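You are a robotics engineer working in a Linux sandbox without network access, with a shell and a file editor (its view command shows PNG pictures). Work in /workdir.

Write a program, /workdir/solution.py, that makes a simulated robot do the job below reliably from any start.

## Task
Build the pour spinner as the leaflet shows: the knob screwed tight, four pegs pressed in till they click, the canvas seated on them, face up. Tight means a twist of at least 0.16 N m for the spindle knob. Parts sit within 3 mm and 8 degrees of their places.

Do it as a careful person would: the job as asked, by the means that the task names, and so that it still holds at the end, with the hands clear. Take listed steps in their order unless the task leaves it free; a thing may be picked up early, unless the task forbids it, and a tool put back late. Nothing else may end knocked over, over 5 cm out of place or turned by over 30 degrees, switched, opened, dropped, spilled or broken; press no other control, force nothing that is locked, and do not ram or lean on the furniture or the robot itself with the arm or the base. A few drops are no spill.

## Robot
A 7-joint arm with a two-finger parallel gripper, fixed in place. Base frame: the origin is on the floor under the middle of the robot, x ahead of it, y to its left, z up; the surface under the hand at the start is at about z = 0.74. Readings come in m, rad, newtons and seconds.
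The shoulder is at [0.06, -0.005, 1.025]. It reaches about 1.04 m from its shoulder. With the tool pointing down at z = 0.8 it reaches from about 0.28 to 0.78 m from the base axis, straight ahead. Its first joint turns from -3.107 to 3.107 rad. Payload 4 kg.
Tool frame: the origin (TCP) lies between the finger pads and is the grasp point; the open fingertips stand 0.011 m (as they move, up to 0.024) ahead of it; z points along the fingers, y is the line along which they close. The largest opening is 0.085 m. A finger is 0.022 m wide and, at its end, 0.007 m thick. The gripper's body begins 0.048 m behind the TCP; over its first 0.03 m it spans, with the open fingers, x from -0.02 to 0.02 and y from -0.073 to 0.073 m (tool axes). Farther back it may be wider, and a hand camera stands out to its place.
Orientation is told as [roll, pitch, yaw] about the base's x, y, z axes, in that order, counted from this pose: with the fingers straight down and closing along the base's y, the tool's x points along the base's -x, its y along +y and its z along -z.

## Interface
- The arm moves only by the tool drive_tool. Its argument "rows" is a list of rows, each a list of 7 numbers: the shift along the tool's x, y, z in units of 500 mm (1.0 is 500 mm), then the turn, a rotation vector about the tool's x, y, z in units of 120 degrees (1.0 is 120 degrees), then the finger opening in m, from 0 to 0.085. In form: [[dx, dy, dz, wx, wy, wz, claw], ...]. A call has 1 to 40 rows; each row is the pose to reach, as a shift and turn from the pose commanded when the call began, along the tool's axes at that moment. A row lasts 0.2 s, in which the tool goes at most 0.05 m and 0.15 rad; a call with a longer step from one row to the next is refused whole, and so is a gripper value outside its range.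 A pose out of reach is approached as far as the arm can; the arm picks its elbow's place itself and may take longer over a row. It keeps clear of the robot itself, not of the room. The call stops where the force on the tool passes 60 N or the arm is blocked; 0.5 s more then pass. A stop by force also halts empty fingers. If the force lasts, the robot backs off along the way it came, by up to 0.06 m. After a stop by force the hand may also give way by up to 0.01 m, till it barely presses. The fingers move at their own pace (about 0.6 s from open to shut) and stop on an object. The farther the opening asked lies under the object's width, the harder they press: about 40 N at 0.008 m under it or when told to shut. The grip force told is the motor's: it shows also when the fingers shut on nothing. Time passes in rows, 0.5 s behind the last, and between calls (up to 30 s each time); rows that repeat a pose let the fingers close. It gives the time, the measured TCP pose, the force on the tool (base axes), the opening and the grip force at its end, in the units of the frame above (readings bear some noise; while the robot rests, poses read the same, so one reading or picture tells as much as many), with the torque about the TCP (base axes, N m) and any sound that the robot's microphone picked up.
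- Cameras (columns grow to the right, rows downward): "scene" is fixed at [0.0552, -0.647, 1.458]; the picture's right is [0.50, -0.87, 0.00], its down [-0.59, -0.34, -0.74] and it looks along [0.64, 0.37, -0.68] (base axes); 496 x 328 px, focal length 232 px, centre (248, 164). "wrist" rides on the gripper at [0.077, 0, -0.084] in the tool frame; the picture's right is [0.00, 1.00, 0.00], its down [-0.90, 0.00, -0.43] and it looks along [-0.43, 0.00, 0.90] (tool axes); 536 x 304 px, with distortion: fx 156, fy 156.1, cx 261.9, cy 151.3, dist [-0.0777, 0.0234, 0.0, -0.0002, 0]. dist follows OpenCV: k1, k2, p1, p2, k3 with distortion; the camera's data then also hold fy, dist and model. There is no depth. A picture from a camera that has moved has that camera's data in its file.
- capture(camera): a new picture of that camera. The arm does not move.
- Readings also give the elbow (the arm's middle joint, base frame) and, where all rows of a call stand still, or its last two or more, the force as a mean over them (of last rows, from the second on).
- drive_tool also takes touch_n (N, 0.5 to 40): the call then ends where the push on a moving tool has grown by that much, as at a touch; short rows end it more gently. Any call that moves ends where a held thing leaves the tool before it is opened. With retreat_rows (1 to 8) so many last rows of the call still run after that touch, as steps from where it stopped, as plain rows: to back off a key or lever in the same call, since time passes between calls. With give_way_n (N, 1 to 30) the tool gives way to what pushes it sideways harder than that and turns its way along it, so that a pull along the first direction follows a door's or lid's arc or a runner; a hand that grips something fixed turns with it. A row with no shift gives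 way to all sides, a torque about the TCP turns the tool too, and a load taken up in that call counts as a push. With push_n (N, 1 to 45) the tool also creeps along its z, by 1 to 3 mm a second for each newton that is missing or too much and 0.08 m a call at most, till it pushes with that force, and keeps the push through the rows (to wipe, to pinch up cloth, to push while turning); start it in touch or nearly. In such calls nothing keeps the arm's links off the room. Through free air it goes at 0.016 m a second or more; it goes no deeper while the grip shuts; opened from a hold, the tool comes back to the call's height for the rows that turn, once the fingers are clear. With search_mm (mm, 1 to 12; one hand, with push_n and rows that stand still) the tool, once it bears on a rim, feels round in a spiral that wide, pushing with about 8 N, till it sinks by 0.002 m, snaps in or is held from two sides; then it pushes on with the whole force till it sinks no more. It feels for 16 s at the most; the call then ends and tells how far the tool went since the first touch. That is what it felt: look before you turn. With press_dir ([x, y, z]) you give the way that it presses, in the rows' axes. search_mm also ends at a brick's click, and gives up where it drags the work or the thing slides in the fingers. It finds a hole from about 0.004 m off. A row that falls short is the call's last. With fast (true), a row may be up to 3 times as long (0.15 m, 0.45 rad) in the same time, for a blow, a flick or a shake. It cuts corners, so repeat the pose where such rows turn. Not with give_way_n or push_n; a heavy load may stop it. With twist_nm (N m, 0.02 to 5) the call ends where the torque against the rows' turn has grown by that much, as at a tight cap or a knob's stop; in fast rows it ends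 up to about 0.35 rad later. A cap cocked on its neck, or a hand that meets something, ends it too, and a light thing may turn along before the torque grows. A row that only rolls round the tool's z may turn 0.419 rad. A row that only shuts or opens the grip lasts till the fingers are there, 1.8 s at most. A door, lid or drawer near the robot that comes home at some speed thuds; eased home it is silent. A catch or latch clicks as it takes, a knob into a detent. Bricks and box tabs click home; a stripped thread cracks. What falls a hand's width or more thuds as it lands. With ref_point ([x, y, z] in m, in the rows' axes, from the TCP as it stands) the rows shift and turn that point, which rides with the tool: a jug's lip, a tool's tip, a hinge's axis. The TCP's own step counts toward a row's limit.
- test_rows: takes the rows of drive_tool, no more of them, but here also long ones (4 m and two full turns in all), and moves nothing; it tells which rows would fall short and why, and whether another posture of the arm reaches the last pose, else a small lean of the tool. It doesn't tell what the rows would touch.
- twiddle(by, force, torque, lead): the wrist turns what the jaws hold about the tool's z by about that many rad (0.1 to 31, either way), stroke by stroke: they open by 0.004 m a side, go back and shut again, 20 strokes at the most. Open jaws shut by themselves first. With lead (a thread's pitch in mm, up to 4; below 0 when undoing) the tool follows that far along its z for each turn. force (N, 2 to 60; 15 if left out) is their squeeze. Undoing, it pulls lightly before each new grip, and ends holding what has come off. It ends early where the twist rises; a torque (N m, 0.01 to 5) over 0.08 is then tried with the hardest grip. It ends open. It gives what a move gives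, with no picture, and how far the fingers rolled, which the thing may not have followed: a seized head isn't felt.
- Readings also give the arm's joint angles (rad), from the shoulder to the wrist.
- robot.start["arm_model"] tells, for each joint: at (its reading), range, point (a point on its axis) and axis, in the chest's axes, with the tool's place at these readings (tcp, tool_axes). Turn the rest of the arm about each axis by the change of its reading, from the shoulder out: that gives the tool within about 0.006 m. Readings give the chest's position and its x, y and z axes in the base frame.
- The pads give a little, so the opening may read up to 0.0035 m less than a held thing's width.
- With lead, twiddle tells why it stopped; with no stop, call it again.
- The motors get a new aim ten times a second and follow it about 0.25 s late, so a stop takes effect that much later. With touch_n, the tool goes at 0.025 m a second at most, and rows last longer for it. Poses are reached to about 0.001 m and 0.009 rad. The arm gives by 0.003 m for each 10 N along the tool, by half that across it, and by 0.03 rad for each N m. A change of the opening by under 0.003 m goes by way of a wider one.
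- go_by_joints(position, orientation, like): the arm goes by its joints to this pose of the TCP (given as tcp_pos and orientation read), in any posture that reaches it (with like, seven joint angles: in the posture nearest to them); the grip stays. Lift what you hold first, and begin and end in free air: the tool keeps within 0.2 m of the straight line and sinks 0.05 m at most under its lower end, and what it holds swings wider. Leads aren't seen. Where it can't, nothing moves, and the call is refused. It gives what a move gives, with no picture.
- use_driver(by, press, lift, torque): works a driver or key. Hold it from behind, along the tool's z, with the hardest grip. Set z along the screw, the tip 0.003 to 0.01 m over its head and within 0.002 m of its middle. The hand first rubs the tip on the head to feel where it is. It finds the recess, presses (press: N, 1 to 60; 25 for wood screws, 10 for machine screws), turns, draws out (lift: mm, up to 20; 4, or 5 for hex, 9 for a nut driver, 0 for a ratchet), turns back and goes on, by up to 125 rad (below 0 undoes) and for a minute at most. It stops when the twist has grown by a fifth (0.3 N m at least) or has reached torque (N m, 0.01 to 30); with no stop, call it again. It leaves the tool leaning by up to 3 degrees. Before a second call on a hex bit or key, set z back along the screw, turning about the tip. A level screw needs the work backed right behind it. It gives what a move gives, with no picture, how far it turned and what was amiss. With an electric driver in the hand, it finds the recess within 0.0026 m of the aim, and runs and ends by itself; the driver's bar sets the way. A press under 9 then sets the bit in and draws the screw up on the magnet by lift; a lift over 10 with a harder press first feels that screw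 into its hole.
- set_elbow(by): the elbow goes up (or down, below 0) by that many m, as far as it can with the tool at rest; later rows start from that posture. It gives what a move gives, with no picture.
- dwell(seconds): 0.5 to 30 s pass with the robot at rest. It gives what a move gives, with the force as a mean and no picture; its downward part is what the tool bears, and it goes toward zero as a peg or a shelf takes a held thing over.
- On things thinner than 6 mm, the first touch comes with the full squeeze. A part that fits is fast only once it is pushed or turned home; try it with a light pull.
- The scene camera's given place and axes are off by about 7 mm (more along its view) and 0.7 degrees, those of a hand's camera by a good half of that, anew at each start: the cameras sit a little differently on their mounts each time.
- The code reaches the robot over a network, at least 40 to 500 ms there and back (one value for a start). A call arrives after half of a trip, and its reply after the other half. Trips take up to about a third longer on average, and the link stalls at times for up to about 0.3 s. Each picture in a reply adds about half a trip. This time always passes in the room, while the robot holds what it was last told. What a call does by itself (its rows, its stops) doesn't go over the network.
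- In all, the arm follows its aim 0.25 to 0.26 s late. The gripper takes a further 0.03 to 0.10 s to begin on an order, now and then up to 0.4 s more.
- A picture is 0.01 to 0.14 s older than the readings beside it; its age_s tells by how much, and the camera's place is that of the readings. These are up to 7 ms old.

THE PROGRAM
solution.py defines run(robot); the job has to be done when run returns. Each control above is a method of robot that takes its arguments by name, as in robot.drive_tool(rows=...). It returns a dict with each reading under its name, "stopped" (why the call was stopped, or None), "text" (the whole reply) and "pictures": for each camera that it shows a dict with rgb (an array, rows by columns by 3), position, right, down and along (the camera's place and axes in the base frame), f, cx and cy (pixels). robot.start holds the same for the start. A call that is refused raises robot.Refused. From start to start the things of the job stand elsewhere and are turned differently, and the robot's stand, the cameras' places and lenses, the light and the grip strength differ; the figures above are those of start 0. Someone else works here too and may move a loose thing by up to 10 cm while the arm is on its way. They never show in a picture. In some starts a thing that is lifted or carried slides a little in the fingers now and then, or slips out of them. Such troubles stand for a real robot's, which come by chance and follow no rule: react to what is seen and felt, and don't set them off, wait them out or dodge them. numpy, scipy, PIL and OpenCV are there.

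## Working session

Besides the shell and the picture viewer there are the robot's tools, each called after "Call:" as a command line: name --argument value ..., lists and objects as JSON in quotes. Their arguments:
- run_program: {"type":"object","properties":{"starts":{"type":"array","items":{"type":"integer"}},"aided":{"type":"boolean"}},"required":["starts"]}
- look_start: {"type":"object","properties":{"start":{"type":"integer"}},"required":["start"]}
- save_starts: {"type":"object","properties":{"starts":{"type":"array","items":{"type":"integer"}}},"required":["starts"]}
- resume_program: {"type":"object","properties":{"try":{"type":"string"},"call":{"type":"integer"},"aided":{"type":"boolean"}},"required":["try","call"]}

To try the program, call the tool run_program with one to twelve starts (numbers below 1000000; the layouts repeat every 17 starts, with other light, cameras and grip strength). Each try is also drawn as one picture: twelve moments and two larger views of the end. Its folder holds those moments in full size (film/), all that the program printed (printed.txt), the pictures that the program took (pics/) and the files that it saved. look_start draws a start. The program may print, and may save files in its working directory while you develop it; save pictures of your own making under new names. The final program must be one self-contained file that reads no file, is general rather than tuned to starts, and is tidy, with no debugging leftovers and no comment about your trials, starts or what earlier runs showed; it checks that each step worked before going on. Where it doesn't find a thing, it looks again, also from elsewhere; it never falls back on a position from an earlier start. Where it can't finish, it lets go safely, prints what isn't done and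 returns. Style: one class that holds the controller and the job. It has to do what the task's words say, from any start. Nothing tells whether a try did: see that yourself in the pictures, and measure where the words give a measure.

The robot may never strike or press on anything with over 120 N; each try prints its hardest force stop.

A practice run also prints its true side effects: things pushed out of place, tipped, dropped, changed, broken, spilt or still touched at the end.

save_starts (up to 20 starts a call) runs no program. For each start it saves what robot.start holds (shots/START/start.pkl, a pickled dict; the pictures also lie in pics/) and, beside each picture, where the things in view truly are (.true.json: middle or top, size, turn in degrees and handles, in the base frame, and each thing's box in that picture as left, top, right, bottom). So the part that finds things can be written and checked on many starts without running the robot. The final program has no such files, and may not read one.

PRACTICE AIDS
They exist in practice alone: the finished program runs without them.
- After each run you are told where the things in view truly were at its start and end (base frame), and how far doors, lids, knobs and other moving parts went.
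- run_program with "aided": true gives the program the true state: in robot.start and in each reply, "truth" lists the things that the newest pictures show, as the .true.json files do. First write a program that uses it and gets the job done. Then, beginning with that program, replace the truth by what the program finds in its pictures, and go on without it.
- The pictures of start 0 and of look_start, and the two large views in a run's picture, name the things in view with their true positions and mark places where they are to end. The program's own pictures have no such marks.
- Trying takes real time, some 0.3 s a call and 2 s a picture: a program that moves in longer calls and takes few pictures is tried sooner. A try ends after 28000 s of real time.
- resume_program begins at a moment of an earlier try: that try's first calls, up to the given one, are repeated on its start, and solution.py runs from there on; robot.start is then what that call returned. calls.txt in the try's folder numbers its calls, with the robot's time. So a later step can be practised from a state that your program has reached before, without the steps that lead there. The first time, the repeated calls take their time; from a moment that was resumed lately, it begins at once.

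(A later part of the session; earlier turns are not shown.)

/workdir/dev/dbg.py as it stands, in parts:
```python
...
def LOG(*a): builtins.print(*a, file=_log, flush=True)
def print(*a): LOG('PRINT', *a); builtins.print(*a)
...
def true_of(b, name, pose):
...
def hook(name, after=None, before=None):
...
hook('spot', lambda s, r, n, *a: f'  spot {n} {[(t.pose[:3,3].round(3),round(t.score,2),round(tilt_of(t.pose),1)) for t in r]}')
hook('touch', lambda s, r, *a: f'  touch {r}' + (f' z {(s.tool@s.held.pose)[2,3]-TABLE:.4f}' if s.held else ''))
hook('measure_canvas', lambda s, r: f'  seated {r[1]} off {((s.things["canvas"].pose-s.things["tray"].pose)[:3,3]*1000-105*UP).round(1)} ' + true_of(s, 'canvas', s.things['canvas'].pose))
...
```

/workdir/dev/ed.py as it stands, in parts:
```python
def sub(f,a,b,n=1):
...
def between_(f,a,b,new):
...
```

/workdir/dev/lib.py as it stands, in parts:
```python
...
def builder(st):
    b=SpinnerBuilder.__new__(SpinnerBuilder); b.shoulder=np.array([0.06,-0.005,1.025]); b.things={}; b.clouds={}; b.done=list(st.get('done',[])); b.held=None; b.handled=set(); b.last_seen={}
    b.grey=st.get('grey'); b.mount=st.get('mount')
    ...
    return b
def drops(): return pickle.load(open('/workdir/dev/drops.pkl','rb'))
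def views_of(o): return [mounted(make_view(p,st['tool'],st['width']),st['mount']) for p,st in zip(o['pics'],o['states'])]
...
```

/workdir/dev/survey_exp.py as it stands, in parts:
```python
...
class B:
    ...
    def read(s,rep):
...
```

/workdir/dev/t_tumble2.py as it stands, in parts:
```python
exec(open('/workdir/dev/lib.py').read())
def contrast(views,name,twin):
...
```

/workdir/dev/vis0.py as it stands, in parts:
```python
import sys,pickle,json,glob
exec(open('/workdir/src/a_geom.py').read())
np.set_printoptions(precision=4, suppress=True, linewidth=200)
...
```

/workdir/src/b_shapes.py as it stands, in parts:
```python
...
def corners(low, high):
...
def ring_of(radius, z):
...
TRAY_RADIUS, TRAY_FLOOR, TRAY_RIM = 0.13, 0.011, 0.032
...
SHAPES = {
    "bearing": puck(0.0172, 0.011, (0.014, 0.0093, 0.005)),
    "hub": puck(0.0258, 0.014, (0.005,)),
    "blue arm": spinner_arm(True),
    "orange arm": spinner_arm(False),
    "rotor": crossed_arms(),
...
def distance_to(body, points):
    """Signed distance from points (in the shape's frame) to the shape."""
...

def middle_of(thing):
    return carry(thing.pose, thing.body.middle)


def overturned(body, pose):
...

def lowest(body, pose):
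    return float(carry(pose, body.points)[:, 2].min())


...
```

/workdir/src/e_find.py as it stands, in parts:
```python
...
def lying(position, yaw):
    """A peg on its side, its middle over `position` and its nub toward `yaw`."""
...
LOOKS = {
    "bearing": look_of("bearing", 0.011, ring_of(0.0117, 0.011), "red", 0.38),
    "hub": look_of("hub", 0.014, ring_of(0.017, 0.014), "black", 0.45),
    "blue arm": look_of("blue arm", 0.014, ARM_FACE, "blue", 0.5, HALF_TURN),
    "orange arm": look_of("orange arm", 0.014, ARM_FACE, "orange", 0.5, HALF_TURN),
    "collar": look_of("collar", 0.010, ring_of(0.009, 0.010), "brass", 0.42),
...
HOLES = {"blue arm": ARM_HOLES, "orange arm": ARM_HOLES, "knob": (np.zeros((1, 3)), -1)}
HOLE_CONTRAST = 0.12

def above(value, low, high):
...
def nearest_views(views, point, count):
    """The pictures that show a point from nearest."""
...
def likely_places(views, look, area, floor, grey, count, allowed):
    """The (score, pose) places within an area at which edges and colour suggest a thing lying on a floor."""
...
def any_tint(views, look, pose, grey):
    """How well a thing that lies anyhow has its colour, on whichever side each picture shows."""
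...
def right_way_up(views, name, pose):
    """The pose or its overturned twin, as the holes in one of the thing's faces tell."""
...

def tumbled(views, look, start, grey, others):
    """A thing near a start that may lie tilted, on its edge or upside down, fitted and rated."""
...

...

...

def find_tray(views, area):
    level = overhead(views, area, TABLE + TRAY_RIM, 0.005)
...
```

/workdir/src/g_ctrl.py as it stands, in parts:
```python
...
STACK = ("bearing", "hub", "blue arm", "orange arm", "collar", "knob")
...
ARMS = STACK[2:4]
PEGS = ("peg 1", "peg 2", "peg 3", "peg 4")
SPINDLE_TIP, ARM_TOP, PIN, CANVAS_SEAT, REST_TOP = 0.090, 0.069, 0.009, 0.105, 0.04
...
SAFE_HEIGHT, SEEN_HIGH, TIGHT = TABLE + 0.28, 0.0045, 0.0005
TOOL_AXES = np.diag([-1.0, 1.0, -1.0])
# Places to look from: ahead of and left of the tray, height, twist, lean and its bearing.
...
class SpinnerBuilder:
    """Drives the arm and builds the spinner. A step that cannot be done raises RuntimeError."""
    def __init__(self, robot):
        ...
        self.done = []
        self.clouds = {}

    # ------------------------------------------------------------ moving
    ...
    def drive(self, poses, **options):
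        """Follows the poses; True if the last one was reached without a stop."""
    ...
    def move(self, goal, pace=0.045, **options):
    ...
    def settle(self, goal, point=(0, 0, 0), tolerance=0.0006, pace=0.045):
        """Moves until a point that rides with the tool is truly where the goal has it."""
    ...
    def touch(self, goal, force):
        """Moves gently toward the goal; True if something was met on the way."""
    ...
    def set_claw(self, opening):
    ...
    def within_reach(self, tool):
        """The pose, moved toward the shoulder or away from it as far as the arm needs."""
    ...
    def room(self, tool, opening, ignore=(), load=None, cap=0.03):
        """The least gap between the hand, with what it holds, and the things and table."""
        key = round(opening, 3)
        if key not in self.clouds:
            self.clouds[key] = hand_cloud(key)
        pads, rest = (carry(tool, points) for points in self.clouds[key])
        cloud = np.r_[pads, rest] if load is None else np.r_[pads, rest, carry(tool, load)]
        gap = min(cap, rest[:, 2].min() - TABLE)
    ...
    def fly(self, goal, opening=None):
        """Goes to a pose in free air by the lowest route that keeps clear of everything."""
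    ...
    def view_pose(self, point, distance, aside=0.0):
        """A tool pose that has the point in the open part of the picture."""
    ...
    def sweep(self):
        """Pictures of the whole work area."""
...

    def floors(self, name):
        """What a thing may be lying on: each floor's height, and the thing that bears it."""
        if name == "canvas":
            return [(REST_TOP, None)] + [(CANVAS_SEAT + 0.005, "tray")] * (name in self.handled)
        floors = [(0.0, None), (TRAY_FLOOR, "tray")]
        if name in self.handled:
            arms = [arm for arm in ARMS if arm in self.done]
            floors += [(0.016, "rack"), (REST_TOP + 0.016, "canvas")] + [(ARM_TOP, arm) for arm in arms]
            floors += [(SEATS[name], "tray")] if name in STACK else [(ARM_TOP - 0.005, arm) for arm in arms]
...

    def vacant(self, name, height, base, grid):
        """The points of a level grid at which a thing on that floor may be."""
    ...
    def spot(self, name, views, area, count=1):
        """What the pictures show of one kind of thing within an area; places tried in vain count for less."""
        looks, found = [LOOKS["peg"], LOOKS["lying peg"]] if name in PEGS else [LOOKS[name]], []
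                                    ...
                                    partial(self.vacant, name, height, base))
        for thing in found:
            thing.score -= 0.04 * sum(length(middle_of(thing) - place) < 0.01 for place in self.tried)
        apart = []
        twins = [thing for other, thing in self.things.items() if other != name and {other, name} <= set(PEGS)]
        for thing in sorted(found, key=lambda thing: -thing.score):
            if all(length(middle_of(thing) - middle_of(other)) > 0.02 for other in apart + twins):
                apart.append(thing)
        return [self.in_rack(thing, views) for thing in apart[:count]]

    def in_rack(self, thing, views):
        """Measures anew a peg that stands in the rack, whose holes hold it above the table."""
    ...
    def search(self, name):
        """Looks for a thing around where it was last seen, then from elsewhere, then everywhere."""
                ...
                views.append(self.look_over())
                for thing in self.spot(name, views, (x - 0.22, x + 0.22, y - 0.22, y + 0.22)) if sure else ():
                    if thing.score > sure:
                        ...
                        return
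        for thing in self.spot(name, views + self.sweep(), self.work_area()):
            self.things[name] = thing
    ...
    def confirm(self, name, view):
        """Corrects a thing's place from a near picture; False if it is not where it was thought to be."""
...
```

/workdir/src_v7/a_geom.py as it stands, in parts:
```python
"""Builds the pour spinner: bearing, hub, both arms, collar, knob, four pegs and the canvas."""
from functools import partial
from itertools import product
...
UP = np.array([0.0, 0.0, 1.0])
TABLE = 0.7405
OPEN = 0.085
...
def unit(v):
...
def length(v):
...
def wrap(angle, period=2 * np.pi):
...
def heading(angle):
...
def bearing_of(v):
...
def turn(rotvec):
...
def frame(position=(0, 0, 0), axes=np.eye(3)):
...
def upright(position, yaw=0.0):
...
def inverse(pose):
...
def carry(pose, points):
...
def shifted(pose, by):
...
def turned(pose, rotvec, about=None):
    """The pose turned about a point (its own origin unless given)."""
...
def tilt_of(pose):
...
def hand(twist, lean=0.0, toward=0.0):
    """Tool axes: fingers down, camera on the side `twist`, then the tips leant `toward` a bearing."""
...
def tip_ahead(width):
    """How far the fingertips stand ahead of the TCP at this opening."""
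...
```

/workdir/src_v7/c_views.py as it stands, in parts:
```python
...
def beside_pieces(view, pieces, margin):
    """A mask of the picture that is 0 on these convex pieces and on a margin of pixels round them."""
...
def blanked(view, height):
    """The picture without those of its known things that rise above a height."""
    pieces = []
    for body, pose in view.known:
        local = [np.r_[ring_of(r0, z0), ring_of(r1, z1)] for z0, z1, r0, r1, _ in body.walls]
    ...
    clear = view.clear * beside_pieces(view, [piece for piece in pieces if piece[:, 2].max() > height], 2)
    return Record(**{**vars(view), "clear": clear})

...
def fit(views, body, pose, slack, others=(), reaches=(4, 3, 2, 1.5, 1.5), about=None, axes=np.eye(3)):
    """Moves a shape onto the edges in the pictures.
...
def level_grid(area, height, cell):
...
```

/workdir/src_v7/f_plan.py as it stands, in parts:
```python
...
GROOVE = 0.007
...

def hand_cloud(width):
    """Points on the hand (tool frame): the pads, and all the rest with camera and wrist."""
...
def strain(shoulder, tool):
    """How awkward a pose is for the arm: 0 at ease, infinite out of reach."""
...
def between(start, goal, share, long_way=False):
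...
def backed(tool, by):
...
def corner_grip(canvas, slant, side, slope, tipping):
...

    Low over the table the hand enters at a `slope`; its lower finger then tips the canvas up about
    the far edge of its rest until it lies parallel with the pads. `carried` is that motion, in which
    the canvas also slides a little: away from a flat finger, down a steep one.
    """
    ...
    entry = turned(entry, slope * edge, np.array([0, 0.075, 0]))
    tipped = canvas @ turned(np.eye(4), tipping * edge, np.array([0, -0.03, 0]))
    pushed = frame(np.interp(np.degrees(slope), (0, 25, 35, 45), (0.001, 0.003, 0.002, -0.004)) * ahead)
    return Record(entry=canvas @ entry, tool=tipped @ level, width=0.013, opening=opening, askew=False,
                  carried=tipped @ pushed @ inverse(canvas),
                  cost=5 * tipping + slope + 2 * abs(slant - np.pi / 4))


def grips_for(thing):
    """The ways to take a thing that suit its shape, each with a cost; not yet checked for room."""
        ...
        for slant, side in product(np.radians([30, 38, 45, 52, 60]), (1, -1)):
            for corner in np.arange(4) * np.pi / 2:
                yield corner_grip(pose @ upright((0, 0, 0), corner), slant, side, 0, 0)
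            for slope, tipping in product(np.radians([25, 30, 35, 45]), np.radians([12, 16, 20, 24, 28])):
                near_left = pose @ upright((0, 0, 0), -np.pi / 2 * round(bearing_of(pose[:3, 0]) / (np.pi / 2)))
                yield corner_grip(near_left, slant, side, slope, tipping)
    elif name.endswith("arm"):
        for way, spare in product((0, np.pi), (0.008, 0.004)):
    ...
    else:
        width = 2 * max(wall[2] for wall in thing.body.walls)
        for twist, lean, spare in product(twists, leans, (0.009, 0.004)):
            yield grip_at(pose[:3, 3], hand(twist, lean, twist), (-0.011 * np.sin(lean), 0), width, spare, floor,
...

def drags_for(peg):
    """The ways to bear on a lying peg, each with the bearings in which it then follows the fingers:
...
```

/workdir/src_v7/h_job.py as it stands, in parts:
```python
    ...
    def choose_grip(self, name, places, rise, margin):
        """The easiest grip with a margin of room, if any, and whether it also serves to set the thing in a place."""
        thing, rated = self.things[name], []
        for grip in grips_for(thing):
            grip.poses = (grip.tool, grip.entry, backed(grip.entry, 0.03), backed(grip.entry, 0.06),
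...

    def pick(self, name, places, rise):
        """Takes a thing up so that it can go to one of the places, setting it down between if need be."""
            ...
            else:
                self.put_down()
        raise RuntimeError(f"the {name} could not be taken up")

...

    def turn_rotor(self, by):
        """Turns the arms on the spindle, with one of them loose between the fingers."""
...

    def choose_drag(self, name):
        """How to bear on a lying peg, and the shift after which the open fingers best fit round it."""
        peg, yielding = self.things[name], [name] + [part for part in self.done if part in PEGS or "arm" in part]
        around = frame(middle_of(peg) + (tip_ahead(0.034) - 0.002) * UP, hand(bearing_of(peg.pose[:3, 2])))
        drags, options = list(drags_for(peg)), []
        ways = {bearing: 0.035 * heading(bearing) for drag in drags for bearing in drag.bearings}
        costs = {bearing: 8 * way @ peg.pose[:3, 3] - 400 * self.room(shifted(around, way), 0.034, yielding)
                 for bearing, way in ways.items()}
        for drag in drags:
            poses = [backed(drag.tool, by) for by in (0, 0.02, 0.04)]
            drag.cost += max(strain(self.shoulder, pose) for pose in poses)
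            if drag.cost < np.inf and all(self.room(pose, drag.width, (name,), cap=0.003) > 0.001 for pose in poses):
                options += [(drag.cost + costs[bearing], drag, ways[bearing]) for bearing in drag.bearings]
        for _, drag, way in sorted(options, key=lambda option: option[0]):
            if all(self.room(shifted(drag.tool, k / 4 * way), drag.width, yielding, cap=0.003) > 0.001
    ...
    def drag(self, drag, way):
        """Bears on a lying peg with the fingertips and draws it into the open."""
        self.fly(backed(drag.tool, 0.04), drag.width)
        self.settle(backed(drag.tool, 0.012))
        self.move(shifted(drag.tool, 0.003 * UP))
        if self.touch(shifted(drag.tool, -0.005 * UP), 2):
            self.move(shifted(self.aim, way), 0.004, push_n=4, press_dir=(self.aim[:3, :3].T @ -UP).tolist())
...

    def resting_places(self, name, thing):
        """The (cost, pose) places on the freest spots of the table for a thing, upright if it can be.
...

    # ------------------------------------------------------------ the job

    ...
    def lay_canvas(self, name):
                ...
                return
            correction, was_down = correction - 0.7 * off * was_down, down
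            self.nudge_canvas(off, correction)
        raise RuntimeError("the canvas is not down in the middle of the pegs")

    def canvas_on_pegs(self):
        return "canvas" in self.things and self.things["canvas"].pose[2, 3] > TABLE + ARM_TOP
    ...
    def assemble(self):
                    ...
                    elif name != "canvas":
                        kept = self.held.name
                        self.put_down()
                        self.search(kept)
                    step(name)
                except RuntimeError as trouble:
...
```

```bash
cd /workdir && cat > /tmp/e.py <<'E'
exec(open('/workdir/dev/ed.py').read())
sub('e_find.py','HOLE_CONTRAST = 0.12','HOLE_CONTRAST = 0.28')
between_('e_find.py','def tumbled(','def find_tray(','''def tumbled(views, look, start, floor, grey, others):
    """A thing near a start that may lie flat on the floor, tilted, on its edge or upside down, fitted and rated."""
    body = SHAPES[look.name]
    middle, yaw, spin = carry(start, body.middle), bearing_of(start[:3, 0]), 0.0045 / body.size
    views = nearest_views(views, middle, 4) or views

    def best_fits(starts, reaches, free=True):
        slack = (0.003, 0.003, 0.006 * free, spin * free, spin * free, spin)
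        return sorted((fit(views, body, pose, slack, others, reaches, body.middle) for pose in starts),
                      key=lambda result: -result.support)

    tilted = [turned(start, tilt * heading(yaw + k * np.pi / 4), middle)
              for tilt in (0.2, 0.45, 0.9, np.pi / 2) for k in range(8)]
    rough = best_fits([start] + tilted, (5, 3, 2))
    free = best_fits([result.pose for result in rough[:4]], (3, 2, 1.5, 1.5))[0]
    level = upright([*carry(free.pose, body.middle)[:2], floor], bearing_of(free.pose[:3, 0]))
    flat = best_fits([level, overturned(body, level)], (4, 3, 2, 1.5, 1.5), free=False)[0]
    best = flat if flat.support > free.support - 0.06 else free
    pose = right_way_up(views, look.name, best.pose)
    score = 0.6 * np.sqrt(best.support * any_tint(views, look, pose, grey) * above(best.seen, 0, 120))
    return Record(body=body, look=look, pose=pose, floor=max(TABLE, lowest(body, pose)), score=score)


''')
between_('g_ctrl.py','    def floors(','    def vacant(','''    def floors(self, name):
        """What a thing may be lying flat on: each floor's height, and the thing that bears it."""
        floors = [(REST_TOP, None)] if name == "canvas" else [(0.0, None), (TRAY_FLOOR, "tray")]
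        if name in self.handled and name in PEGS:
            floors += [(0.016, "rack"), (REST_TOP + 0.016, "canvas"), *product((ARM_TOP, ARM_TOP - 0.005), ARMS)]
        return [(height, base) for height, base in floors if base is None or base in self.things]

''')
sub('g_ctrl.py','''        for thing in found:
            thing.score -= 0.04 * sum(length(middle_of(thing) - place) < 0.01 for place in self.tried)
        apart = []
        twins = [thing for other, thing in self.things.items() if other != name and {other, name} <= set(PEGS)]
        for thing in sorted(found, key=lambda thing: -thing.score):
            if all(length(middle_of(thing) - middle_of(other)) > 0.02 for other in apart + twins):
                apart.append(thing)
        return [self.in_rack(thing, views) for thing in apart[:count]]
''','''        return [self.in_rack(thing, views) for thing in self.likeliest(name, found, count)]

    def spot_fallen(self, name, views, area):
        """What the pictures show of a part that may have fallen anyhow; the nearer to its fall, the likelier."""
        look, seeds, found = LOOKS[name], [], []
        parts = [thing for other, thing in self.things.items() if other in (*STACK, *PEGS, "canvas")]
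        fixed = [(self.things[other].body, self.things[other].pose) for other in ["tray"] + self.done]

        def free(points):
            return np.all([distance_to(part.body, carry(inverse(part.pose), points)) > 0.002 for part in parts], 0)

        for level in FALLEN_LEVELS:
            seeds += likely_places(views, look, area, TABLE + level - look.level, self.grey, 3, free)
        starts = [Record(body=SHAPES[name], pose=pose, score=score) for score, pose in seeds]
        for start in self.likeliest(name, starts, 5):
            floor = TABLE + (REST_TOP if name == "canvas" else TRAY_FLOOR * self.over_tray(start.pose))
            thing = tumbled(views, look, start.pose, floor, self.grey, fixed)
            if thing.score > 0.38 and free(middle_of(thing)):
                thing.score -= 0.2 * min(0.25, length((middle_of(thing) - self.last_seen.get(name, 0))[:2]))
                found.append(thing)
        return self.likeliest(name, found, 1)

    def likeliest(self, name, found, count):
        """The best of the finds that lie apart; places tried in vain count for less."""
        for thing in found:
            thing.score -= 0.04 * sum(length(middle_of(thing) - place) < 0.01 for place in self.tried)
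        apart = []
        twins = [thing for other, thing in self.things.items() if other != name and {other, name} <= set(PEGS)]
        for thing in sorted(found, key=lambda thing: -thing.score):
            if all(length(middle_of(thing) - middle_of(other)) > 0.02 for other in apart + twins):
                apart.append(thing)
        return apart[:count]

    def locate(self, name, views, area):
        """The likeliest find of a thing, as a list of one or none."""
        if name in PEGS:
            return self.spot(name, views, area)
        return name not in self.handled and self.spot(name, views, area) or self.spot_fallen(name, views, area)
''')
sub('g_ctrl.py','''"""What the pictures show of one kind of thing within an area; places tried in vain count for less."""''','''"""What the pictures show of one kind of thing that stands or lies flat within an area."""''')
sub('g_ctrl.py',"for thing in self.spot(name, views, (x - 0.22,","for thing in self.locate(name, views, (x - 0.22,")
sub('g_ctrl.py',"for thing in self.spot(name, views + self.sweep()","for thing in self.locate(name, views + self.sweep()")
sub('g_ctrl.py',"TOOL_AXES = np","FALLEN_LEVELS = (0.012, 0.026, 0.04, 0.056, 0.075, 0.095, 0.122)\nTOOL_AXES = np")

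sub('f_plan.py','''def grips_for(thing):''','''def across(closing, lean):
    """Tool axes that close along a direction, with the fingers down and then leant about it."""
    down = unit(closing[2] * closing - UP)
    return turn(lean * closing) @ np.array([np.cross(closing, down), closing, down]).T


def righting_grips(part):
    """The ways to take a part that lies anyhow; those that can best turn it upright cost least."""
    axes, middle = part.pose[:3, :3], middle_of(part)
    if part.body.walls:
        sides = [(heading(angle), diameter(part.body)) for angle in np.arange(24) * np.pi / 12]
        spots = [(0, on_pad) for on_pad in (0, -0.005, 0.005)]
    else:
        sides = [(way * np.eye(3)[axis], width) for axis, width in ((1, 0.022), (2, 0.014)) for way in (1, -1)]
        spots = [(way * offset, 0) for offset in (0.028, 0.05, 0.075) for way in (1, -1)]
    for (side, width), (offset, on_pad), lean, spare in product(sides, spots, np.radians(range(-40, 61, 10)),
                                                                (0.009, 0.004)):
        closing, along = axes @ side, offset * axes[:, 0]
        if abs(closing[2]) < 0.75:
            tool = across(closing, lean)
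            cost = (2 * np.arccos(np.clip(-tool[:, 2] @ axes[:, 2], -1, 1)) + 4 * abs(closing[2])
                    + 15 * along @ tool[:, 2] + 8 * abs(offset) + 100 * abs(on_pad))
            yield grip_at(middle + along, tool, (on_pad - 0.006 * np.sin(lean), 0.007), width, spare, part.floor, cost)


def settling_poses(body, in_hand, width):
    """The (cost, pose) poses on the floor's origin in which to let go of a part, so that it settles upright,
    or else comes to lie where it is easier to take again."""
    options, tip = [], tip_ahead(width)
    lower = np.r_[carry(in_hand, body.points), corners((-0.011, -width / 2 - 0.014, tip), (0.011, width / 2 + 0.014, tip))]
    for lean, roll in product(np.radians(range(-60, 61, 5)), (0, -0.45, 0.45, -0.85, 0.85)):
        axes = turn([roll, 0, 0]) @ hand(0, lean)
        middle = axes @ carry(in_hand, body.middle)
        tool = frame(-np.array([*middle[:2], (lower @ axes[2]).min()]), axes)
        tilt = tilt_of(tool @ in_hand)
        if carry(tool, hand_cloud(width + 0.012)[1])[:, 2].min() > 0.006:
            options.append(((4 * tilt if tilt < 1.65 else 12 - tilt) + 10 * (middle + tool[:3, 3])[2] + abs(roll),
                            tool @ in_hand))
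    return sorted(options, key=lambda option: option[0])[:10]


def grips_for(thing):''')
sub('f_plan.py','width = 2 * max(wall[2] for wall in thing.body.walls)\n','width = diameter(thing.body)\n')
sub('b_shapes.py','def middle_of(','''def diameter(body):
    return 2 * max(wall[2] for wall in body.walls)


def middle_of(''')
sub('f_plan.py','''def hand_cloud(width):''','''@lru_cache(maxsize=None)
def hand_cloud(width):''')
sub('f_plan.py','hand_cloud(width + 0.012)','hand_cloud(round(width + 0.012, 3))')
sub('a_geom.py','import partial','import lru_cache, partial')
sub('g_ctrl.py','''        key = round(opening, 3)
        if key not in self.clouds:
            self.clouds[key] = hand_cloud(key)
        pads, rest = (carry(tool, points) for points in self.clouds[key])
''','''        pads, rest = (carry(tool, points) for points in hand_cloud(round(opening, 3)))
''')
sub('g_ctrl.py','        self.clouds = {}\n','')
sub('f_plan.py','''            for corner in np.arange(4) * np.pi / 2:
                yield corner_grip(pose @ upright((0, 0, 0), corner), slant, side, 0, 0)
            for slope, tipping in product(np.radians([25, 30, 35, 45]), np.radians([12, 16, 20, 24, 28])):
                near_left = pose @ upright((0, 0, 0), -np.pi / 2 * round(bearing_of(pose[:3, 0]) / (np.pi / 2)))
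                yield corner_grip(near_left, slant, side, slope, tipping)
''','''            for corner in raised:
                yield corner_grip(corner, slant, side, 0, 0)
                if abs(bearing_of(corner[:3, 0])) <= np.pi / 4:
                    for slope, tipping in product(np.radians([25, 30, 35, 45]), np.radians([12, 16, 20, 24, 28])):
                        yield corner_grip(corner, slant, side, slope, tipping)
''')
sub('f_plan.py','''    if name == "canvas":
        for slant''','''    if name == "canvas":
        turns = [pose @ upright((0, 0, 0), k * np.pi / 2) for k in range(4)]
        raised = [corner for corner in turns if carry(corner, (-0.075, 0.075, 0))[2] > TABLE + 0.02]
        for slant''')
between_('f_plan.py','def drags_for(','ZZZZ' ,'') if False else None
s=open('/workdir/src/f_plan.py').read(); s=s[:s.index('def drags_for(')]+'''def drags_for(thing):
    """The ways to bear on a round part or a lying peg, each with the bearings in which it then follows the
    fingers. A peg rolls away unless it is drawn along its axis or sits in the groove between the fingertips."""
    is_peg, yaw = thing.look.name == "peg", bearing_of(thing.pose[:3, 2])
    if is_peg:
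        backs = [carry(thing.pose, along * UP) + 0.007 * UP for along in (0.022, 0.014, 0.03)]
    else:
        backs = [carry(thing.pose, thing.body.middle + 0.6 * point * (1, 1, 0)) + thing.body.middle
                 for point in (np.zeros(3), *ring_of(diameter(thing.body) / 2, 0)[::2])]
    for back, skew, lean, roll in product(backs, np.arange(8) * np.pi / 4, np.radians(range(-30, 61, 15)),
                                          (0, -0.3, 0.3)):
        twist, in_groove = yaw + skew, is_peg and abs(np.sin(skew)) < 0.1
        axes = turn(roll * heading(twist)) @ hand(twist, lean, twist)
        for aside in (0, -0.002, 0.002) if in_groove else (0,):
            cost = abs(lean) + 4 * abs(roll) + 200 * abs(aside) + 50 * length(back - backs[0]) + 1 - in_groove
            drag = grip_at(back + aside * heading(yaw + np.pi / 2), axes, (-0.011 * np.clip(5 * lean, -1, 1), 0),
                           GROOVE * in_groove, 0, back[2] - 0.002, cost)
            drag.bearings = yaw + np.arange(0, 12, 6 if is_peg and not in_groove else 1) * np.pi / 6
            yield drag
'''
open('/workdir/src/f_plan.py','w').write(s)

sub('h_job.py','''        thing, rated = self.things[name], []
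        for grip in grips_for(thing):''','''        thing, rated = self.things[name], []
        for grip in grips_for(thing) if places else righting_grips(thing):''')
between_('h_job.py','    def pick(','    def turn_rotor(','''    def is_ready(self, name):
        """Whether a thing stands so that it can go straight to its place, not by way of the table."""
        thing = self.things[name]
        fallen = name in STACK and name in self.handled and thing.floor > TABLE + 0.001
        return name == "canvas" or tilt_of(thing.pose) < 0.02 and not fallen

    def pick(self, name, places, rise):
        """Takes a thing up so that it can go to one of the places, setting it down between if need be."""
        misses, margin = 0, 0.003
        for attempt in range(14):
            if name not in self.things:
                self.search(name)
            thing, ready = self.things[name], self.is_ready(name)
            planned, goals = thing.pose, places() if ready else self.peg_places(name, thing) if name in PEGS else []
            grip, direct = self.choose_grip(name, goals, rise, margin if self.over_tray(planned) else TIGHT)
            if grip is None or misses == 2:
                misses, margin = 0, margin if self.make_room(name) and attempt < 5 else TIGHT
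                self.search(name)
                continue
            if name == "canvas":
                self.fly(self.view_pose(carry(planned, (-0.02, 0.02, 0.016)), 0.11), OPEN)
            else:
                self.fly(backed(grip.entry, 0.06), grip.opening)
            if not self.confirm(name, self.look()):
                self.search(name)
            elif not self.grasp(name, grip, thing.pose @ inverse(planned)):
                misses += 1
            elif ready and direct or name == "canvas":
                return
            else:
                self.put_down()
        raise RuntimeError(f"the {name} could not be taken up")

    def make_room(self, name):
        """Turns the arms away from a thing under them, or draws it into the open; False if neither helps."""
        thing = self.things[name]
        under_arms = "blue arm" in self.done and name != "canvas" and self.over_tray(thing.pose)
        if under_arms:
            self.inspect_rotor()
            spot = carry(inverse(self.things["blue arm"].pose), middle_of(thing))
            by = wrap(bearing_of(spot) - np.pi / 4, np.pi / 2)
            if abs(by) > 0.2:
                self.turn_rotor(by)
                return True
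        drag = self.choose_drag(name) if thing.body.walls and thing.look is not LOOKS["peg"] else None
        if drag is not None:
            self.drag(*drag)
        elif under_arms and any(peg in self.done for peg in PEGS):
            self.turn_rotor(by + np.pi / 2)
        return drag is not None

''')
between_('h_job.py','    def choose_drag(','        for drag in drags:\n            poses','''    def choose_drag(self, name):
        """How to bear on a thing, and the shift after which the open fingers best fit round it."""
        thing, yielding = self.things[name], (name, *ARMS)
        twists = [bearing_of(thing.pose[:3, 2])] if name in PEGS else np.arange(4) * np.pi / 4
        opening = 0.034 if name in PEGS else diameter(thing.body) + 0.016

        def ease(way):
            spot = middle_of(thing) + way + (tip_ahead(opening) - 0.002) * UP
            return max(self.room(frame(spot, hand(twist)), opening, (*yielding, *PEGS)) for twist in twists)

        drags, options = list(drags_for(thing)), []
        ways = {bearing: 0.035 * heading(bearing) for drag in drags for bearing in drag.bearings}
        costs = {bearing: 8 * way @ thing.pose[:3, 3] - 400 * ease(way) for bearing, way in ways.items()}
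''')
sub('h_job.py','"""Bears on a lying peg with the fingertips and draws it into the open."""','"""Bears on a thing with the fingertips and draws it into the open."""')
sub('h_job.py','''        self.settle(backed(drag.tool, 0.012))
        self.move(shifted(drag.tool, 0.003 * UP))
        if self.touch(shifted(drag.tool, -0.005 * UP), 2):''','''        self.settle(backed(drag.tool, 0.02))
        if self.touch(shifted(drag.tool, 0.003 * UP), 2) or self.touch(shifted(drag.tool, -0.005 * UP), 2):''')
between_('h_job.py','    def resting_places(','    # ------------------------------------------------------------ the job','''    def free_spots(self, thing):
        """The (cost, spot, yaw) choices on the freest spots of the table for a thing."""
        tray = self.things["tray"].pose[:3, 3]
        grid = level_grid((tray[0] - 0.27, tray[0] - 0.04, tray[1] - 0.1, tray[1] + 0.45), TABLE, 0.03).reshape(-1, 3)
        gaps = np.min([distance_to(other.body, carry(inverse(other.pose), grid + 0.008 * UP))
                       for other in self.things.values() if other is not thing], axis=0)
        costs = 8 * above(gaps - max(0.03, thing.body.size), 0.07, 0.0) + np.linalg.norm(grid - tray, axis=1)
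        return [(costs[k], grid[k], yaw) for k in np.argsort(costs)[:8] for yaw in np.arange(12) * np.pi / 6]

    def peg_places(self, name, peg):
        """The (cost, pose) places on the table for a peg: upright, or else, if it was lying,
        turned so that a slanting grip can then stand it up."""
        spots = self.free_spots(peg)
        places = [(cost, upright(spot, yaw)) for cost, spot, yaw in spots]
        if peg.look is LOOKS["lying peg"]:
            for cost, spot, yaw in spots:
                slanting = frame(spot + 0.025 * UP, hand(yaw, -0.6, yaw))
                cost += min(strain(self.shoulder, slanting), 4) + 4 * (self.room(slanting, 0.032, (name,)) < 0.005)
                places.append((cost + 3, lying(spot, yaw)))
        return places

    def put_down(self):
        """Sets the held thing on a free spot of the table, as nearly upright as its grip allows."""
        held = self.held
        if held.name in PEGS:
            places = self.peg_places(held.name, held.thing)
        else:
            places = [(cost + more, upright(spot, yaw) @ pose) for (cost, spot, yaw), (more, pose) in
                      product(self.free_spots(held.thing), settling_poses(held.thing.body, held.pose, held.width))]
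        place = self.place_for(places, 0.04)
        self.fly(shifted(place, 0.025 * UP) @ inverse(held.pose))
        if held.name in PEGS:
            self.check_in_hand(self.look())
            held.thing.look = LOOKS["peg" if tilt_of(place) < 0.5 else "lying peg"]
        self.touch(shifted(place, -0.01 * UP) @ inverse(held.pose), 2)
        self.check_hold()
        self.let_go(shifted(place, (self.held_pose() - place)[:3, 3] * (1, 1, 0)))
        held.thing.floor = TABLE
        if held.name in STACK:
            self.last_seen[held.name] = middle_of(self.things.pop(held.name))

''')
sub('h_job.py','''                        kept = self.held.name
                        self.put_down()
                        self.search(kept)
''','''                        self.put_down()
''')
sub('h_job.py','''            correction, was_down = correction - 0.7 * off * was_down, down
            self.nudge_canvas(off, correction)
''','''            correction, was_down = correction - 0.7 * off * was_down, down
            low_side = self.things["canvas"].pose[:3, 2] * (1, 1, 0)
            beyond = -0.004 * unit(low_side) * (length(off) < 0.004 and length(low_side) > 0.03)
            self.nudge_canvas(off - beyond, correction + beyond)
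''')
E
python3 /tmp/e.py && sed -i 's/b.clouds={}; /b.tried=[]; /' dev/lib.py && cat > dev/t_fallen.py <<'E'
exec(open('/workdir/dev/lib.py').read())
for i,o in list(enumerate(drops()))[int(sys.argv[1])::2]:
    t0=time.time(); vs=views_of(o); st=o['states'][-1]; name=o['name']; c=np.array(o['true']['centre'])+0.0005*UP; x,y=o['at'][:2]
    b=builder(st); b.things.pop(name,None); b.handled={name}; b.last_seen[name]=o['at']
    if name=='canvas' and not b.done: b.things.pop('blue arm',None)
    r=b.locate(name,vs,(x-.22,x+.22,y-.22,y+.22)); s=f"{i} {name.replace(' ','_')} {o['true']['tilt']} "
    if not r: print(s,'NONE'); continue
    t=b.things[name]=r[0]; s+='S%.2f e%.0f a%.0f fl%.0f %.0fs'%(t.score,1e3*length(middle_of(t)-c),np.degrees(tilt_of(t.pose)),1e3*(t.floor-TABLE),time.time()-t0); t0=time.time()
    if name=='canvas':
        b.things.setdefault('blue arm',Record(body=SHAPES['blue arm'],pose=upright(b.things['tray'].pose[:3,3]+0.055*UP,1.57)))
        g,d=b.choose_grip(name,b.canvas_seats(),0.03,TIGHT); print(s,g and ('cost %.1f'%g.cost,d),flush=True); continue
    if b.is_ready(name): print(s,'ready',flush=True); continue
    for m in (0.003,TIGHT):
        g,d=b.choose_grip(name,[],0.03,m)
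        if g: break
    if not g: print(s,'NO GRIP; drag',t.body.walls and b.choose_drag(name) is not None,flush=True); continue
    ih=squared(t,inverse(g.tool)@t.pose); b.things.pop(name)
    places=[(cost + more, upright(spot, yaw) @ pose) for (cost, spot, yaw), (more, pose) in product(b.free_spots(t), settling_poses(t.body, ih, g.width))]
    cost,p=b.best_place(ih,g.width,places,0.04)
    print(s,'| m%.1f lean %.0f roll %.0f w%.0f ->'%(m*1e3,np.degrees(np.arcsin(g.tool[2,0])),np.degrees(np.arcsin(g.tool[2,1])),g.opening*1e3),'NO PLACE' if p is None else 'tilt %.0f hand %.0f mid %.0f'%(np.degrees(tilt_of(p)),np.degrees(tilt_of(-(p@inverse(ih)))),1e3*(carry(p,t.body.middle)[2]-TABLE)),'%.0fs'%(time.time()-t0),flush=True)
E
export OMP_NUM_THREADS=1; (python3 dev/t_fallen.py 0 > /tmp/o0.txt 2>&1 & python3 dev/t_fallen.py 1 > /tmp/o1.txt 2>&1; wait); cat /tmp/o0.txt /tmp/o1.txt | sort -k2,2 -k1,1n | cut -c1-175
```

```text
Still running in the background as job /tmp/bash_jobs.1000/ceaea0e24d8a (pid 10632).
```

```bash
cat /tmp/o0.txt /tmp/o1.txt | sort -k2,2 -k1,1n | cut -c1-175
```

```text
6 bearing 180 S0.55 e1 a0 fl0 16s ready
12 bearing 0 S0.57 e2 a0 fl11 13s | m3.0 lean 0 roll 0 w52 -> tilt 0 hand 0 mid 5 8s
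19 bearing 160 S0.45 e5 a0 fl11 8s | m3.0 lean 0 roll -0 w52 -> tilt 0 hand 0 mid 5 8s
25 bearing 27 S0.50 e7 a0 fl11 13s NO GRIP; drag True
31 bearing 180 S0.56 e2 a0 fl11 21s | m3.0 lean 0 roll 0 w52 -> tilt 0 hand 0 mid 5 10s
38 bearing 27 S0.52 e2 a26 fl11 12s | m3.0 lean -40 roll -5 w52 -> tilt 0 hand 15 mid 8 7s
1 blue_arm 10 S0.55 e1 a10 fl10 33s | m3.0 lean 0 roll -7 w40 -> tilt 8 hand 0 mid 19 6s
8 blue_arm 12 S0.55 e1 a12 fl11 30s | m3.0 lean -0 roll -7 w40 -> tilt 1 hand 10 mid 8 4s
14 blue_arm 156 S0.50 e2 a157 fl10 29s | m3.0 lean 45 roll -22 w40 -> tilt 74 hand 60 mid 86 4s
27 blue_arm 8 S0.54 e1 a8 fl10 27s | m3.0 lean -10 roll 3 w40 -> tilt 2 hand 0 mid 10 5s
33 blue_arm 169 S0.49 e1 a170 fl12 38s | m3.0 lean -40 roll -5 w40 -> tilt 78 hand 71 mid 65 3s
40 blue_arm 14 S0.54 e1 a13 fl10 29s | m3.0 lean -10 roll -0 w40 -> tilt 3 hand 0 mid 12 4s
5 canvas 0 S0.58 e1 a0 fl32 26s None
11 canvas 0 S0.52 e0 a0 fl40 21s ('cost 2.1', True)
18 canvas 0 S0.57 e1 a0 fl40 18s ('cost 2.1', True)
24 canvas 0 S0.51 e1 a0 fl40 21s ('cost 2.6', True)
30 canvas 0 S0.53 e1 a0 fl40 23s ('cost 2.3', True)
37 canvas 18 S0.57 e1 a19 fl0 19s None
44 canvas 11 S0.57 e1 a11 fl4 23s ('cost 3.3', True)
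3 collar 46 S0.40 e7 a0 fl11 14s | m3.0 lean 40 roll -0 w43 -> tilt 5 hand 35 mid 6 13s
16 collar 146 S0.53 e2 a29 fl12 8s | m3.0 lean -30 roll 0 w33 -> tilt 1 hand 0 mid 5 7s
22 collar 90 S0.49 e2 a89 fl12 5s | m0.5 lean 49 roll 29 w43 -> tilt 89 hand 63 mid 13 9s
28 collar 180 S0.54 e1 a0 fl11 8s | m3.0 lean 0 roll 0 w43 -> tilt 0 hand 0 mid 5 7s
35 collar 39 S0.51 e6 a0 fl11 6s | m0.5 lean -40 roll 0 w43 -> tilt 0 hand 40 mid 5 16s
42 collar 147 S0.50 e5 a0 fl11 10s | m3.0 lean 0 roll 0 w43 -> tilt 0 hand 0 mid 5 11s
0 hub 180 S0.55 e0 a0 fl0 18s ready
7 hub 0 S0.53 e1 a0 fl0 18s ready
13 hub 180 S0.54 e2 a0 fl11 13s | m3.0 lean 0 roll 0 w70 -> tilt 0 hand 0 mid 7 6s
20 hub 163 S0.49 e7 a0 fl0 14s ready
26 hub 159 S0.54 e2 a11 fl2 13s | m3.0 lean 10 roll -4 w70 -> tilt 0 hand 20 mid 8 12s
32 hub 160 S0.54 e2 a20 fl8 17s | m3.0 lean 20 roll -1 w70 -> tilt 0 hand 0 mid 7 9s
39 hub 35 S0.52 e1 a39 fl8 15s | m3.0 lean 17 roll -32 w70 -> tilt 2 hand 5 mid 8 9s
4 knob 180 S0.51 e1 a180 fl0 20s | m3.0 lean 60 roll 0 w50 -> tilt 75 hand 45 mid 17 8s
10 knob 135 S0.51 e6 a0 fl16 16s | m3.0 lean -20 roll -0 w50 -> tilt 0 hand 20 mid 4 9s
17 knob 154 S0.46 e3 a180 fl11 16s | m3.0 lean -30 roll 0 w50 -> tilt 90 hand 63 mid 27 7s
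23 knob 94 S0.42 e1 a84 fl11 11s | m3.0 lean -10 roll -0 w50 -> tilt 39 hand 35 mid 13 5s
29 knob 0 S0.49 e0 a0 fl5 16s | m3.0 lean 0 roll -0 w50 -> tilt 0 hand 0 mid 4 8s
36 knob 161 S0.51 e2 a180 fl11 18s | m3.0 lean -40 roll -0 w50 -> tilt 81 hand 63 mid 28 7s
43 knob 180 S0.51 e1 a180 fl11 13s | m3.0 lean -30 roll 0 w50 -> tilt 90 hand 60 mid 16 7s
2 orange_arm 10 S0.56 e1 a11 fl10 30s | m3.0 lean -10 roll 6 w40 -> tilt 1 hand 0 mid 8 5s
9 orange_arm 0 S0.56 e1 a0 fl0 26s ready
15 orange_arm 9 S0.56 e2 a9 fl10 23s | m3.0 lean -10 roll -4 w30 -> tilt 3 hand 5 mid 11 4s
21 orange_arm 0 S0.53 e1 a3 fl31 19s | m3.0 lean 0 roll 3 w40 -> tilt 4 hand 5 mid 13 3s
34 orange_arm 154 S0.52 e1 a154 fl11 37s | m3.0 lean 27 roll -26 w40 -> tilt 85 hand 60 mid 88 6s
41 orange_arm 180 S0.55 e1 a180 fl0 27s | m3.0 lean 60 roll -0 w40 -> tilt 60 hand 60 mid 80 3s
```

```bash
cd /workdir && cat > /tmp/e.py <<'E'
exec(open('/workdir/dev/ed.py').read())
sub('b_shapes.py','''def lowest(body, pose):
    return float(carry(pose, body.points)[:, 2].min())
''','''def pieces_of(body, pose):
    """The shape's convex pieces at a pose, each given by its corners."""
    walls = [np.r_[ring_of(r0, z0), ring_of(r1, z1)] for z0, z1, r0, r1, _ in body.walls]
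    return [carry(pose, piece) for piece in walls + [corners(*block) for block in body.blocks]]
''')
between_('c_views.py','    pieces = []\n    for body, pose in view.known','    return Record(**{**vars(view)','''    pieces = [piece for known in view.known for piece in pieces_of(*known) if piece[:, 2].max() > height]
    clear = view.clear * beside_pieces(view, pieces, 2)
''')
sub('e_find.py','''    return Record(body=body, look=look, pose=pose, floor=max(TABLE, lowest(body, pose)), score=score)''',
'''    lowest = np.vstack(pieces_of(body, pose))[:, 2].min()
    return Record(body=body, look=look, pose=pose, floor=max(TABLE, lowest), score=score)''')
sub('f_plan.py','''def righting_grips(part):''','''def off_upright(part, cosine):
    """The angle by which a part is off upright; one that has no holes to show is alike on both faces."""
    return np.arccos(np.clip(cosine if part.look.name in HOLES else abs(cosine), -1, 1))


def righting_grips(part):''')
sub('f_plan.py',"2 * np.arccos(np.clip(-tool[:, 2] @ axes[:, 2], -1, 1))","2 * off_upright(part, -tool[:, 2] @ axes[:, 2])")
between_('f_plan.py','def settling_poses(','def grips_for(','''def settling_poses(held):
    """The (cost, pose) poses on a floor's origin in which to let go of a part, so that it settles upright,
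    or else comes to lie where it is easier to take again."""
    part, opening, options = held.thing, round(held.width + 0.012, 3), []
    pads, rest = hand_cloud(opening)
    fore = np.vstack([pads, *pieces_of(part.body, held.pose)])
    for lean, roll in product(np.radians(range(-60, 61, 5)), (0, -0.45, 0.45, -0.85, 0.85)):
        axes = turn([roll, 0, 0]) @ hand(0, lean)
        middle = axes @ carry(held.pose, part.body.middle)
        tool = frame(-np.array([*middle[:2], (fore @ axes[2]).min()]), axes)
        tilt, height = off_upright(part, (tool @ held.pose)[2, 2]), middle[2] + tool[2, 3]
        if carry(tool, rest)[:, 2].min() > 0.006:
            options.append(((4 * tilt if tilt < 1.65 else 12 - tilt) + 10 * height + abs(roll), tool @ held.pose))
    return sorted(options, key=lambda option: option[0])[:10]


''')
sub('h_job.py',"settling_poses(held.thing.body, held.pose, held.width)","settling_poses(held)")
sub('f_plan.py','''                if abs(bearing_of(corner[:3, 0])) <= np.pi / 4:
                    for slope, tipping in product(np.radians([25, 30, 35, 45]), np.radians([12, 16, 20, 24, 28])):
                        yield corner_grip(corner, slant, side, slope, tipping)
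''','''                for slope, tipping in product(np.radians([25, 30, 35, 45]), np.radians([12, 16, 20, 24, 28])):
                    yield corner_grip(corner, slant, side, slope, tipping)
''')
sub('f_plan.py','''    tipped = canvas @ turned(np.eye(4), tipping * edge, np.array([0, -0.03, 0]))
''','''    crosswise = slope > 0 and abs(bearing_of(canvas[:3, 0])) > np.pi / 4
    tipped = canvas @ turned(np.eye(4), tipping * edge, np.array([0, -0.075 if crosswise else -0.03, 0]))
''')
sub('f_plan.py',"cost=5 * tipping + slope + 2 * abs(slant - np.pi / 4))","cost=5 * tipping + slope + 2 * abs(slant - np.pi / 4) + 4 * crosswise)")
sub('f_plan.py','''its lower finger then tips the canvas up about
    the far edge of its rest until it lies parallel with the pads. `carried` is that motion, in which
    the canvas also slides a little: away from a flat finger, down a steep one.''','''its lower finger then tips the canvas up about
    the far edge of its rest (or, crosswise, about its own) until it lies parallel with the pads. `carried`
    is that motion, in which the canvas also slides a little: away from a flat finger, down a steep one.''')
E
python3 /tmp/e.py; sleep 120; cat /tmp/o0.txt /tmp/o1.txt | sort -k1,1n | tail -7| cut -c1-175
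sed -i 's/settling_poses(t.body, ih, g.width)/settling_poses(Record(thing=t,pose=ih,width=g.width))/; s/in list(enumerate(drops()))\[int(sys.argv\[1\])::2\]/in [(int(k),drops()[int(k)]) for k in sys.argv[1:]]/' dev/t_fallen.py
export OMP_NUM_THREADS=1; (python3 dev/t_fallen.py 5 22 29 & python3 dev/t_fallen.py 37 47 49; wait)
```

```text
44 canvas 11 S0.57 e1 a11 fl4 23s ('cost 3.3', True)
45 bearing 90  NONE
46 blue_arm 11 S0.56 e2 a12 fl11 27s | m3.0 lean -10 roll -5 w40 -> tilt 0 hand 0 mid 8 4s
47 orange_arm 88 S0.52 e2 a83 fl11 23s | m3.0 lean 10 roll 7 w32 -> tilt 41 hand 49 mid 20 4s
48 collar 180 S0.56 e2 a3 fl15 6s | m3.0 lean 0 roll 1 w43 -> tilt 2 hand 5 mid 5 5s
49 knob 112 S0.44 e3 a113 fl37 11s | m3.0 lean 60 roll 2 w50 -> tilt 8 hand 45 mid 16 4s
50 canvas 0 S0.55 e1 a0 fl40 17s ('cost 1.9', True)
37 canvas 18 S0.57 e1 a19 fl0 19s ('cost 5.8', True)
5 canvas 0 S0.58 e1 a0 fl32 18s None
22 collar 90 S0.49 e2 a89 fl12 6s | m0.5 lean 49 roll 29 w43 -> tilt 179 hand 30 mid 13 10s
47 orange_arm 88 S0.52 e2 a83 fl11 20s | m3.0 lean 10 roll 7 w32 -> tilt 41 hand 49 mid 21 3s
29 knob 0 S0.49 e0 a0 fl0 11s ready
49 knob 112 S0.44 e3 a113 fl37 10s | m3.0 lean 60 roll 2 w50 -> tilt 8 hand 45 mid 15 4s
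```

```bash
cd /workdir && cat > dev/stress.py <<'E'

_pick = SpinnerBuilder.pick; _dropped = set()
def pick(s, name, places, rise):
    _pick(s, name, places, rise)
    if name in DROP and name not in _dropped:
        _dropped.add(name); rng = np.random.default_rng(int(abs(s.tool[0, 3]) * 1e6) % 99991)
        seat = s.place_for(places(), rise); over = shifted(seat, rise * UP) @ inverse(s.held.pose)
        if name in PEGS: goal = shifted(over, rng.uniform(0.02, 0.06) * unit((s.aim - over)[:3, 3] * (1, 1, 0)))
        else: goal = between(shifted(s.aim, (over[2, 3] - s.aim[2, 3]) * UP), over, rng.uniform(0.4, 0.95))
        s.fly(goal); LOG('DROP', name, s.held_pose()[:3, 3] - s.things['tray'].pose[:3, 3])
        s.set_claw(s.held.width + (0.05 if name == 'canvas' else 0.004))
        if name == 'canvas': s.move(s.within_reach(backed(s.aim, 0.06)))
        s.drive([s.aim] * 2); s.set_claw(0); s.check_hold()
SpinnerBuilder.pick = pick
E
cat > /tmp/e.py <<'E'
s=open('/workdir/dev/dbg.py').read()
s=s.replace("hook('touch',","hook('spot_fallen', lambda s, r, n, *a: f'  fallen {n} ' + (f'S {r[0].score:.2f} floor {r[0].floor-TABLE:.3f} ' + true_of(s, n, r[0].pose) if r else 'NONE'))\nhook('let_go', lambda s, r, p: f'  let go tilt {np.degrees(tilt_of(p)):.0f}')\nhook('touch',")
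open('/workdir/dev/dbg.py','w').write(s)
E
python3 /tmp/e.py; (echo "DROP = STACK + ('canvas',)"; cat dev/stress.py) > /tmp/tail.py; dev/mk /tmp/tail.py
```

```text
2001 solution.py
```

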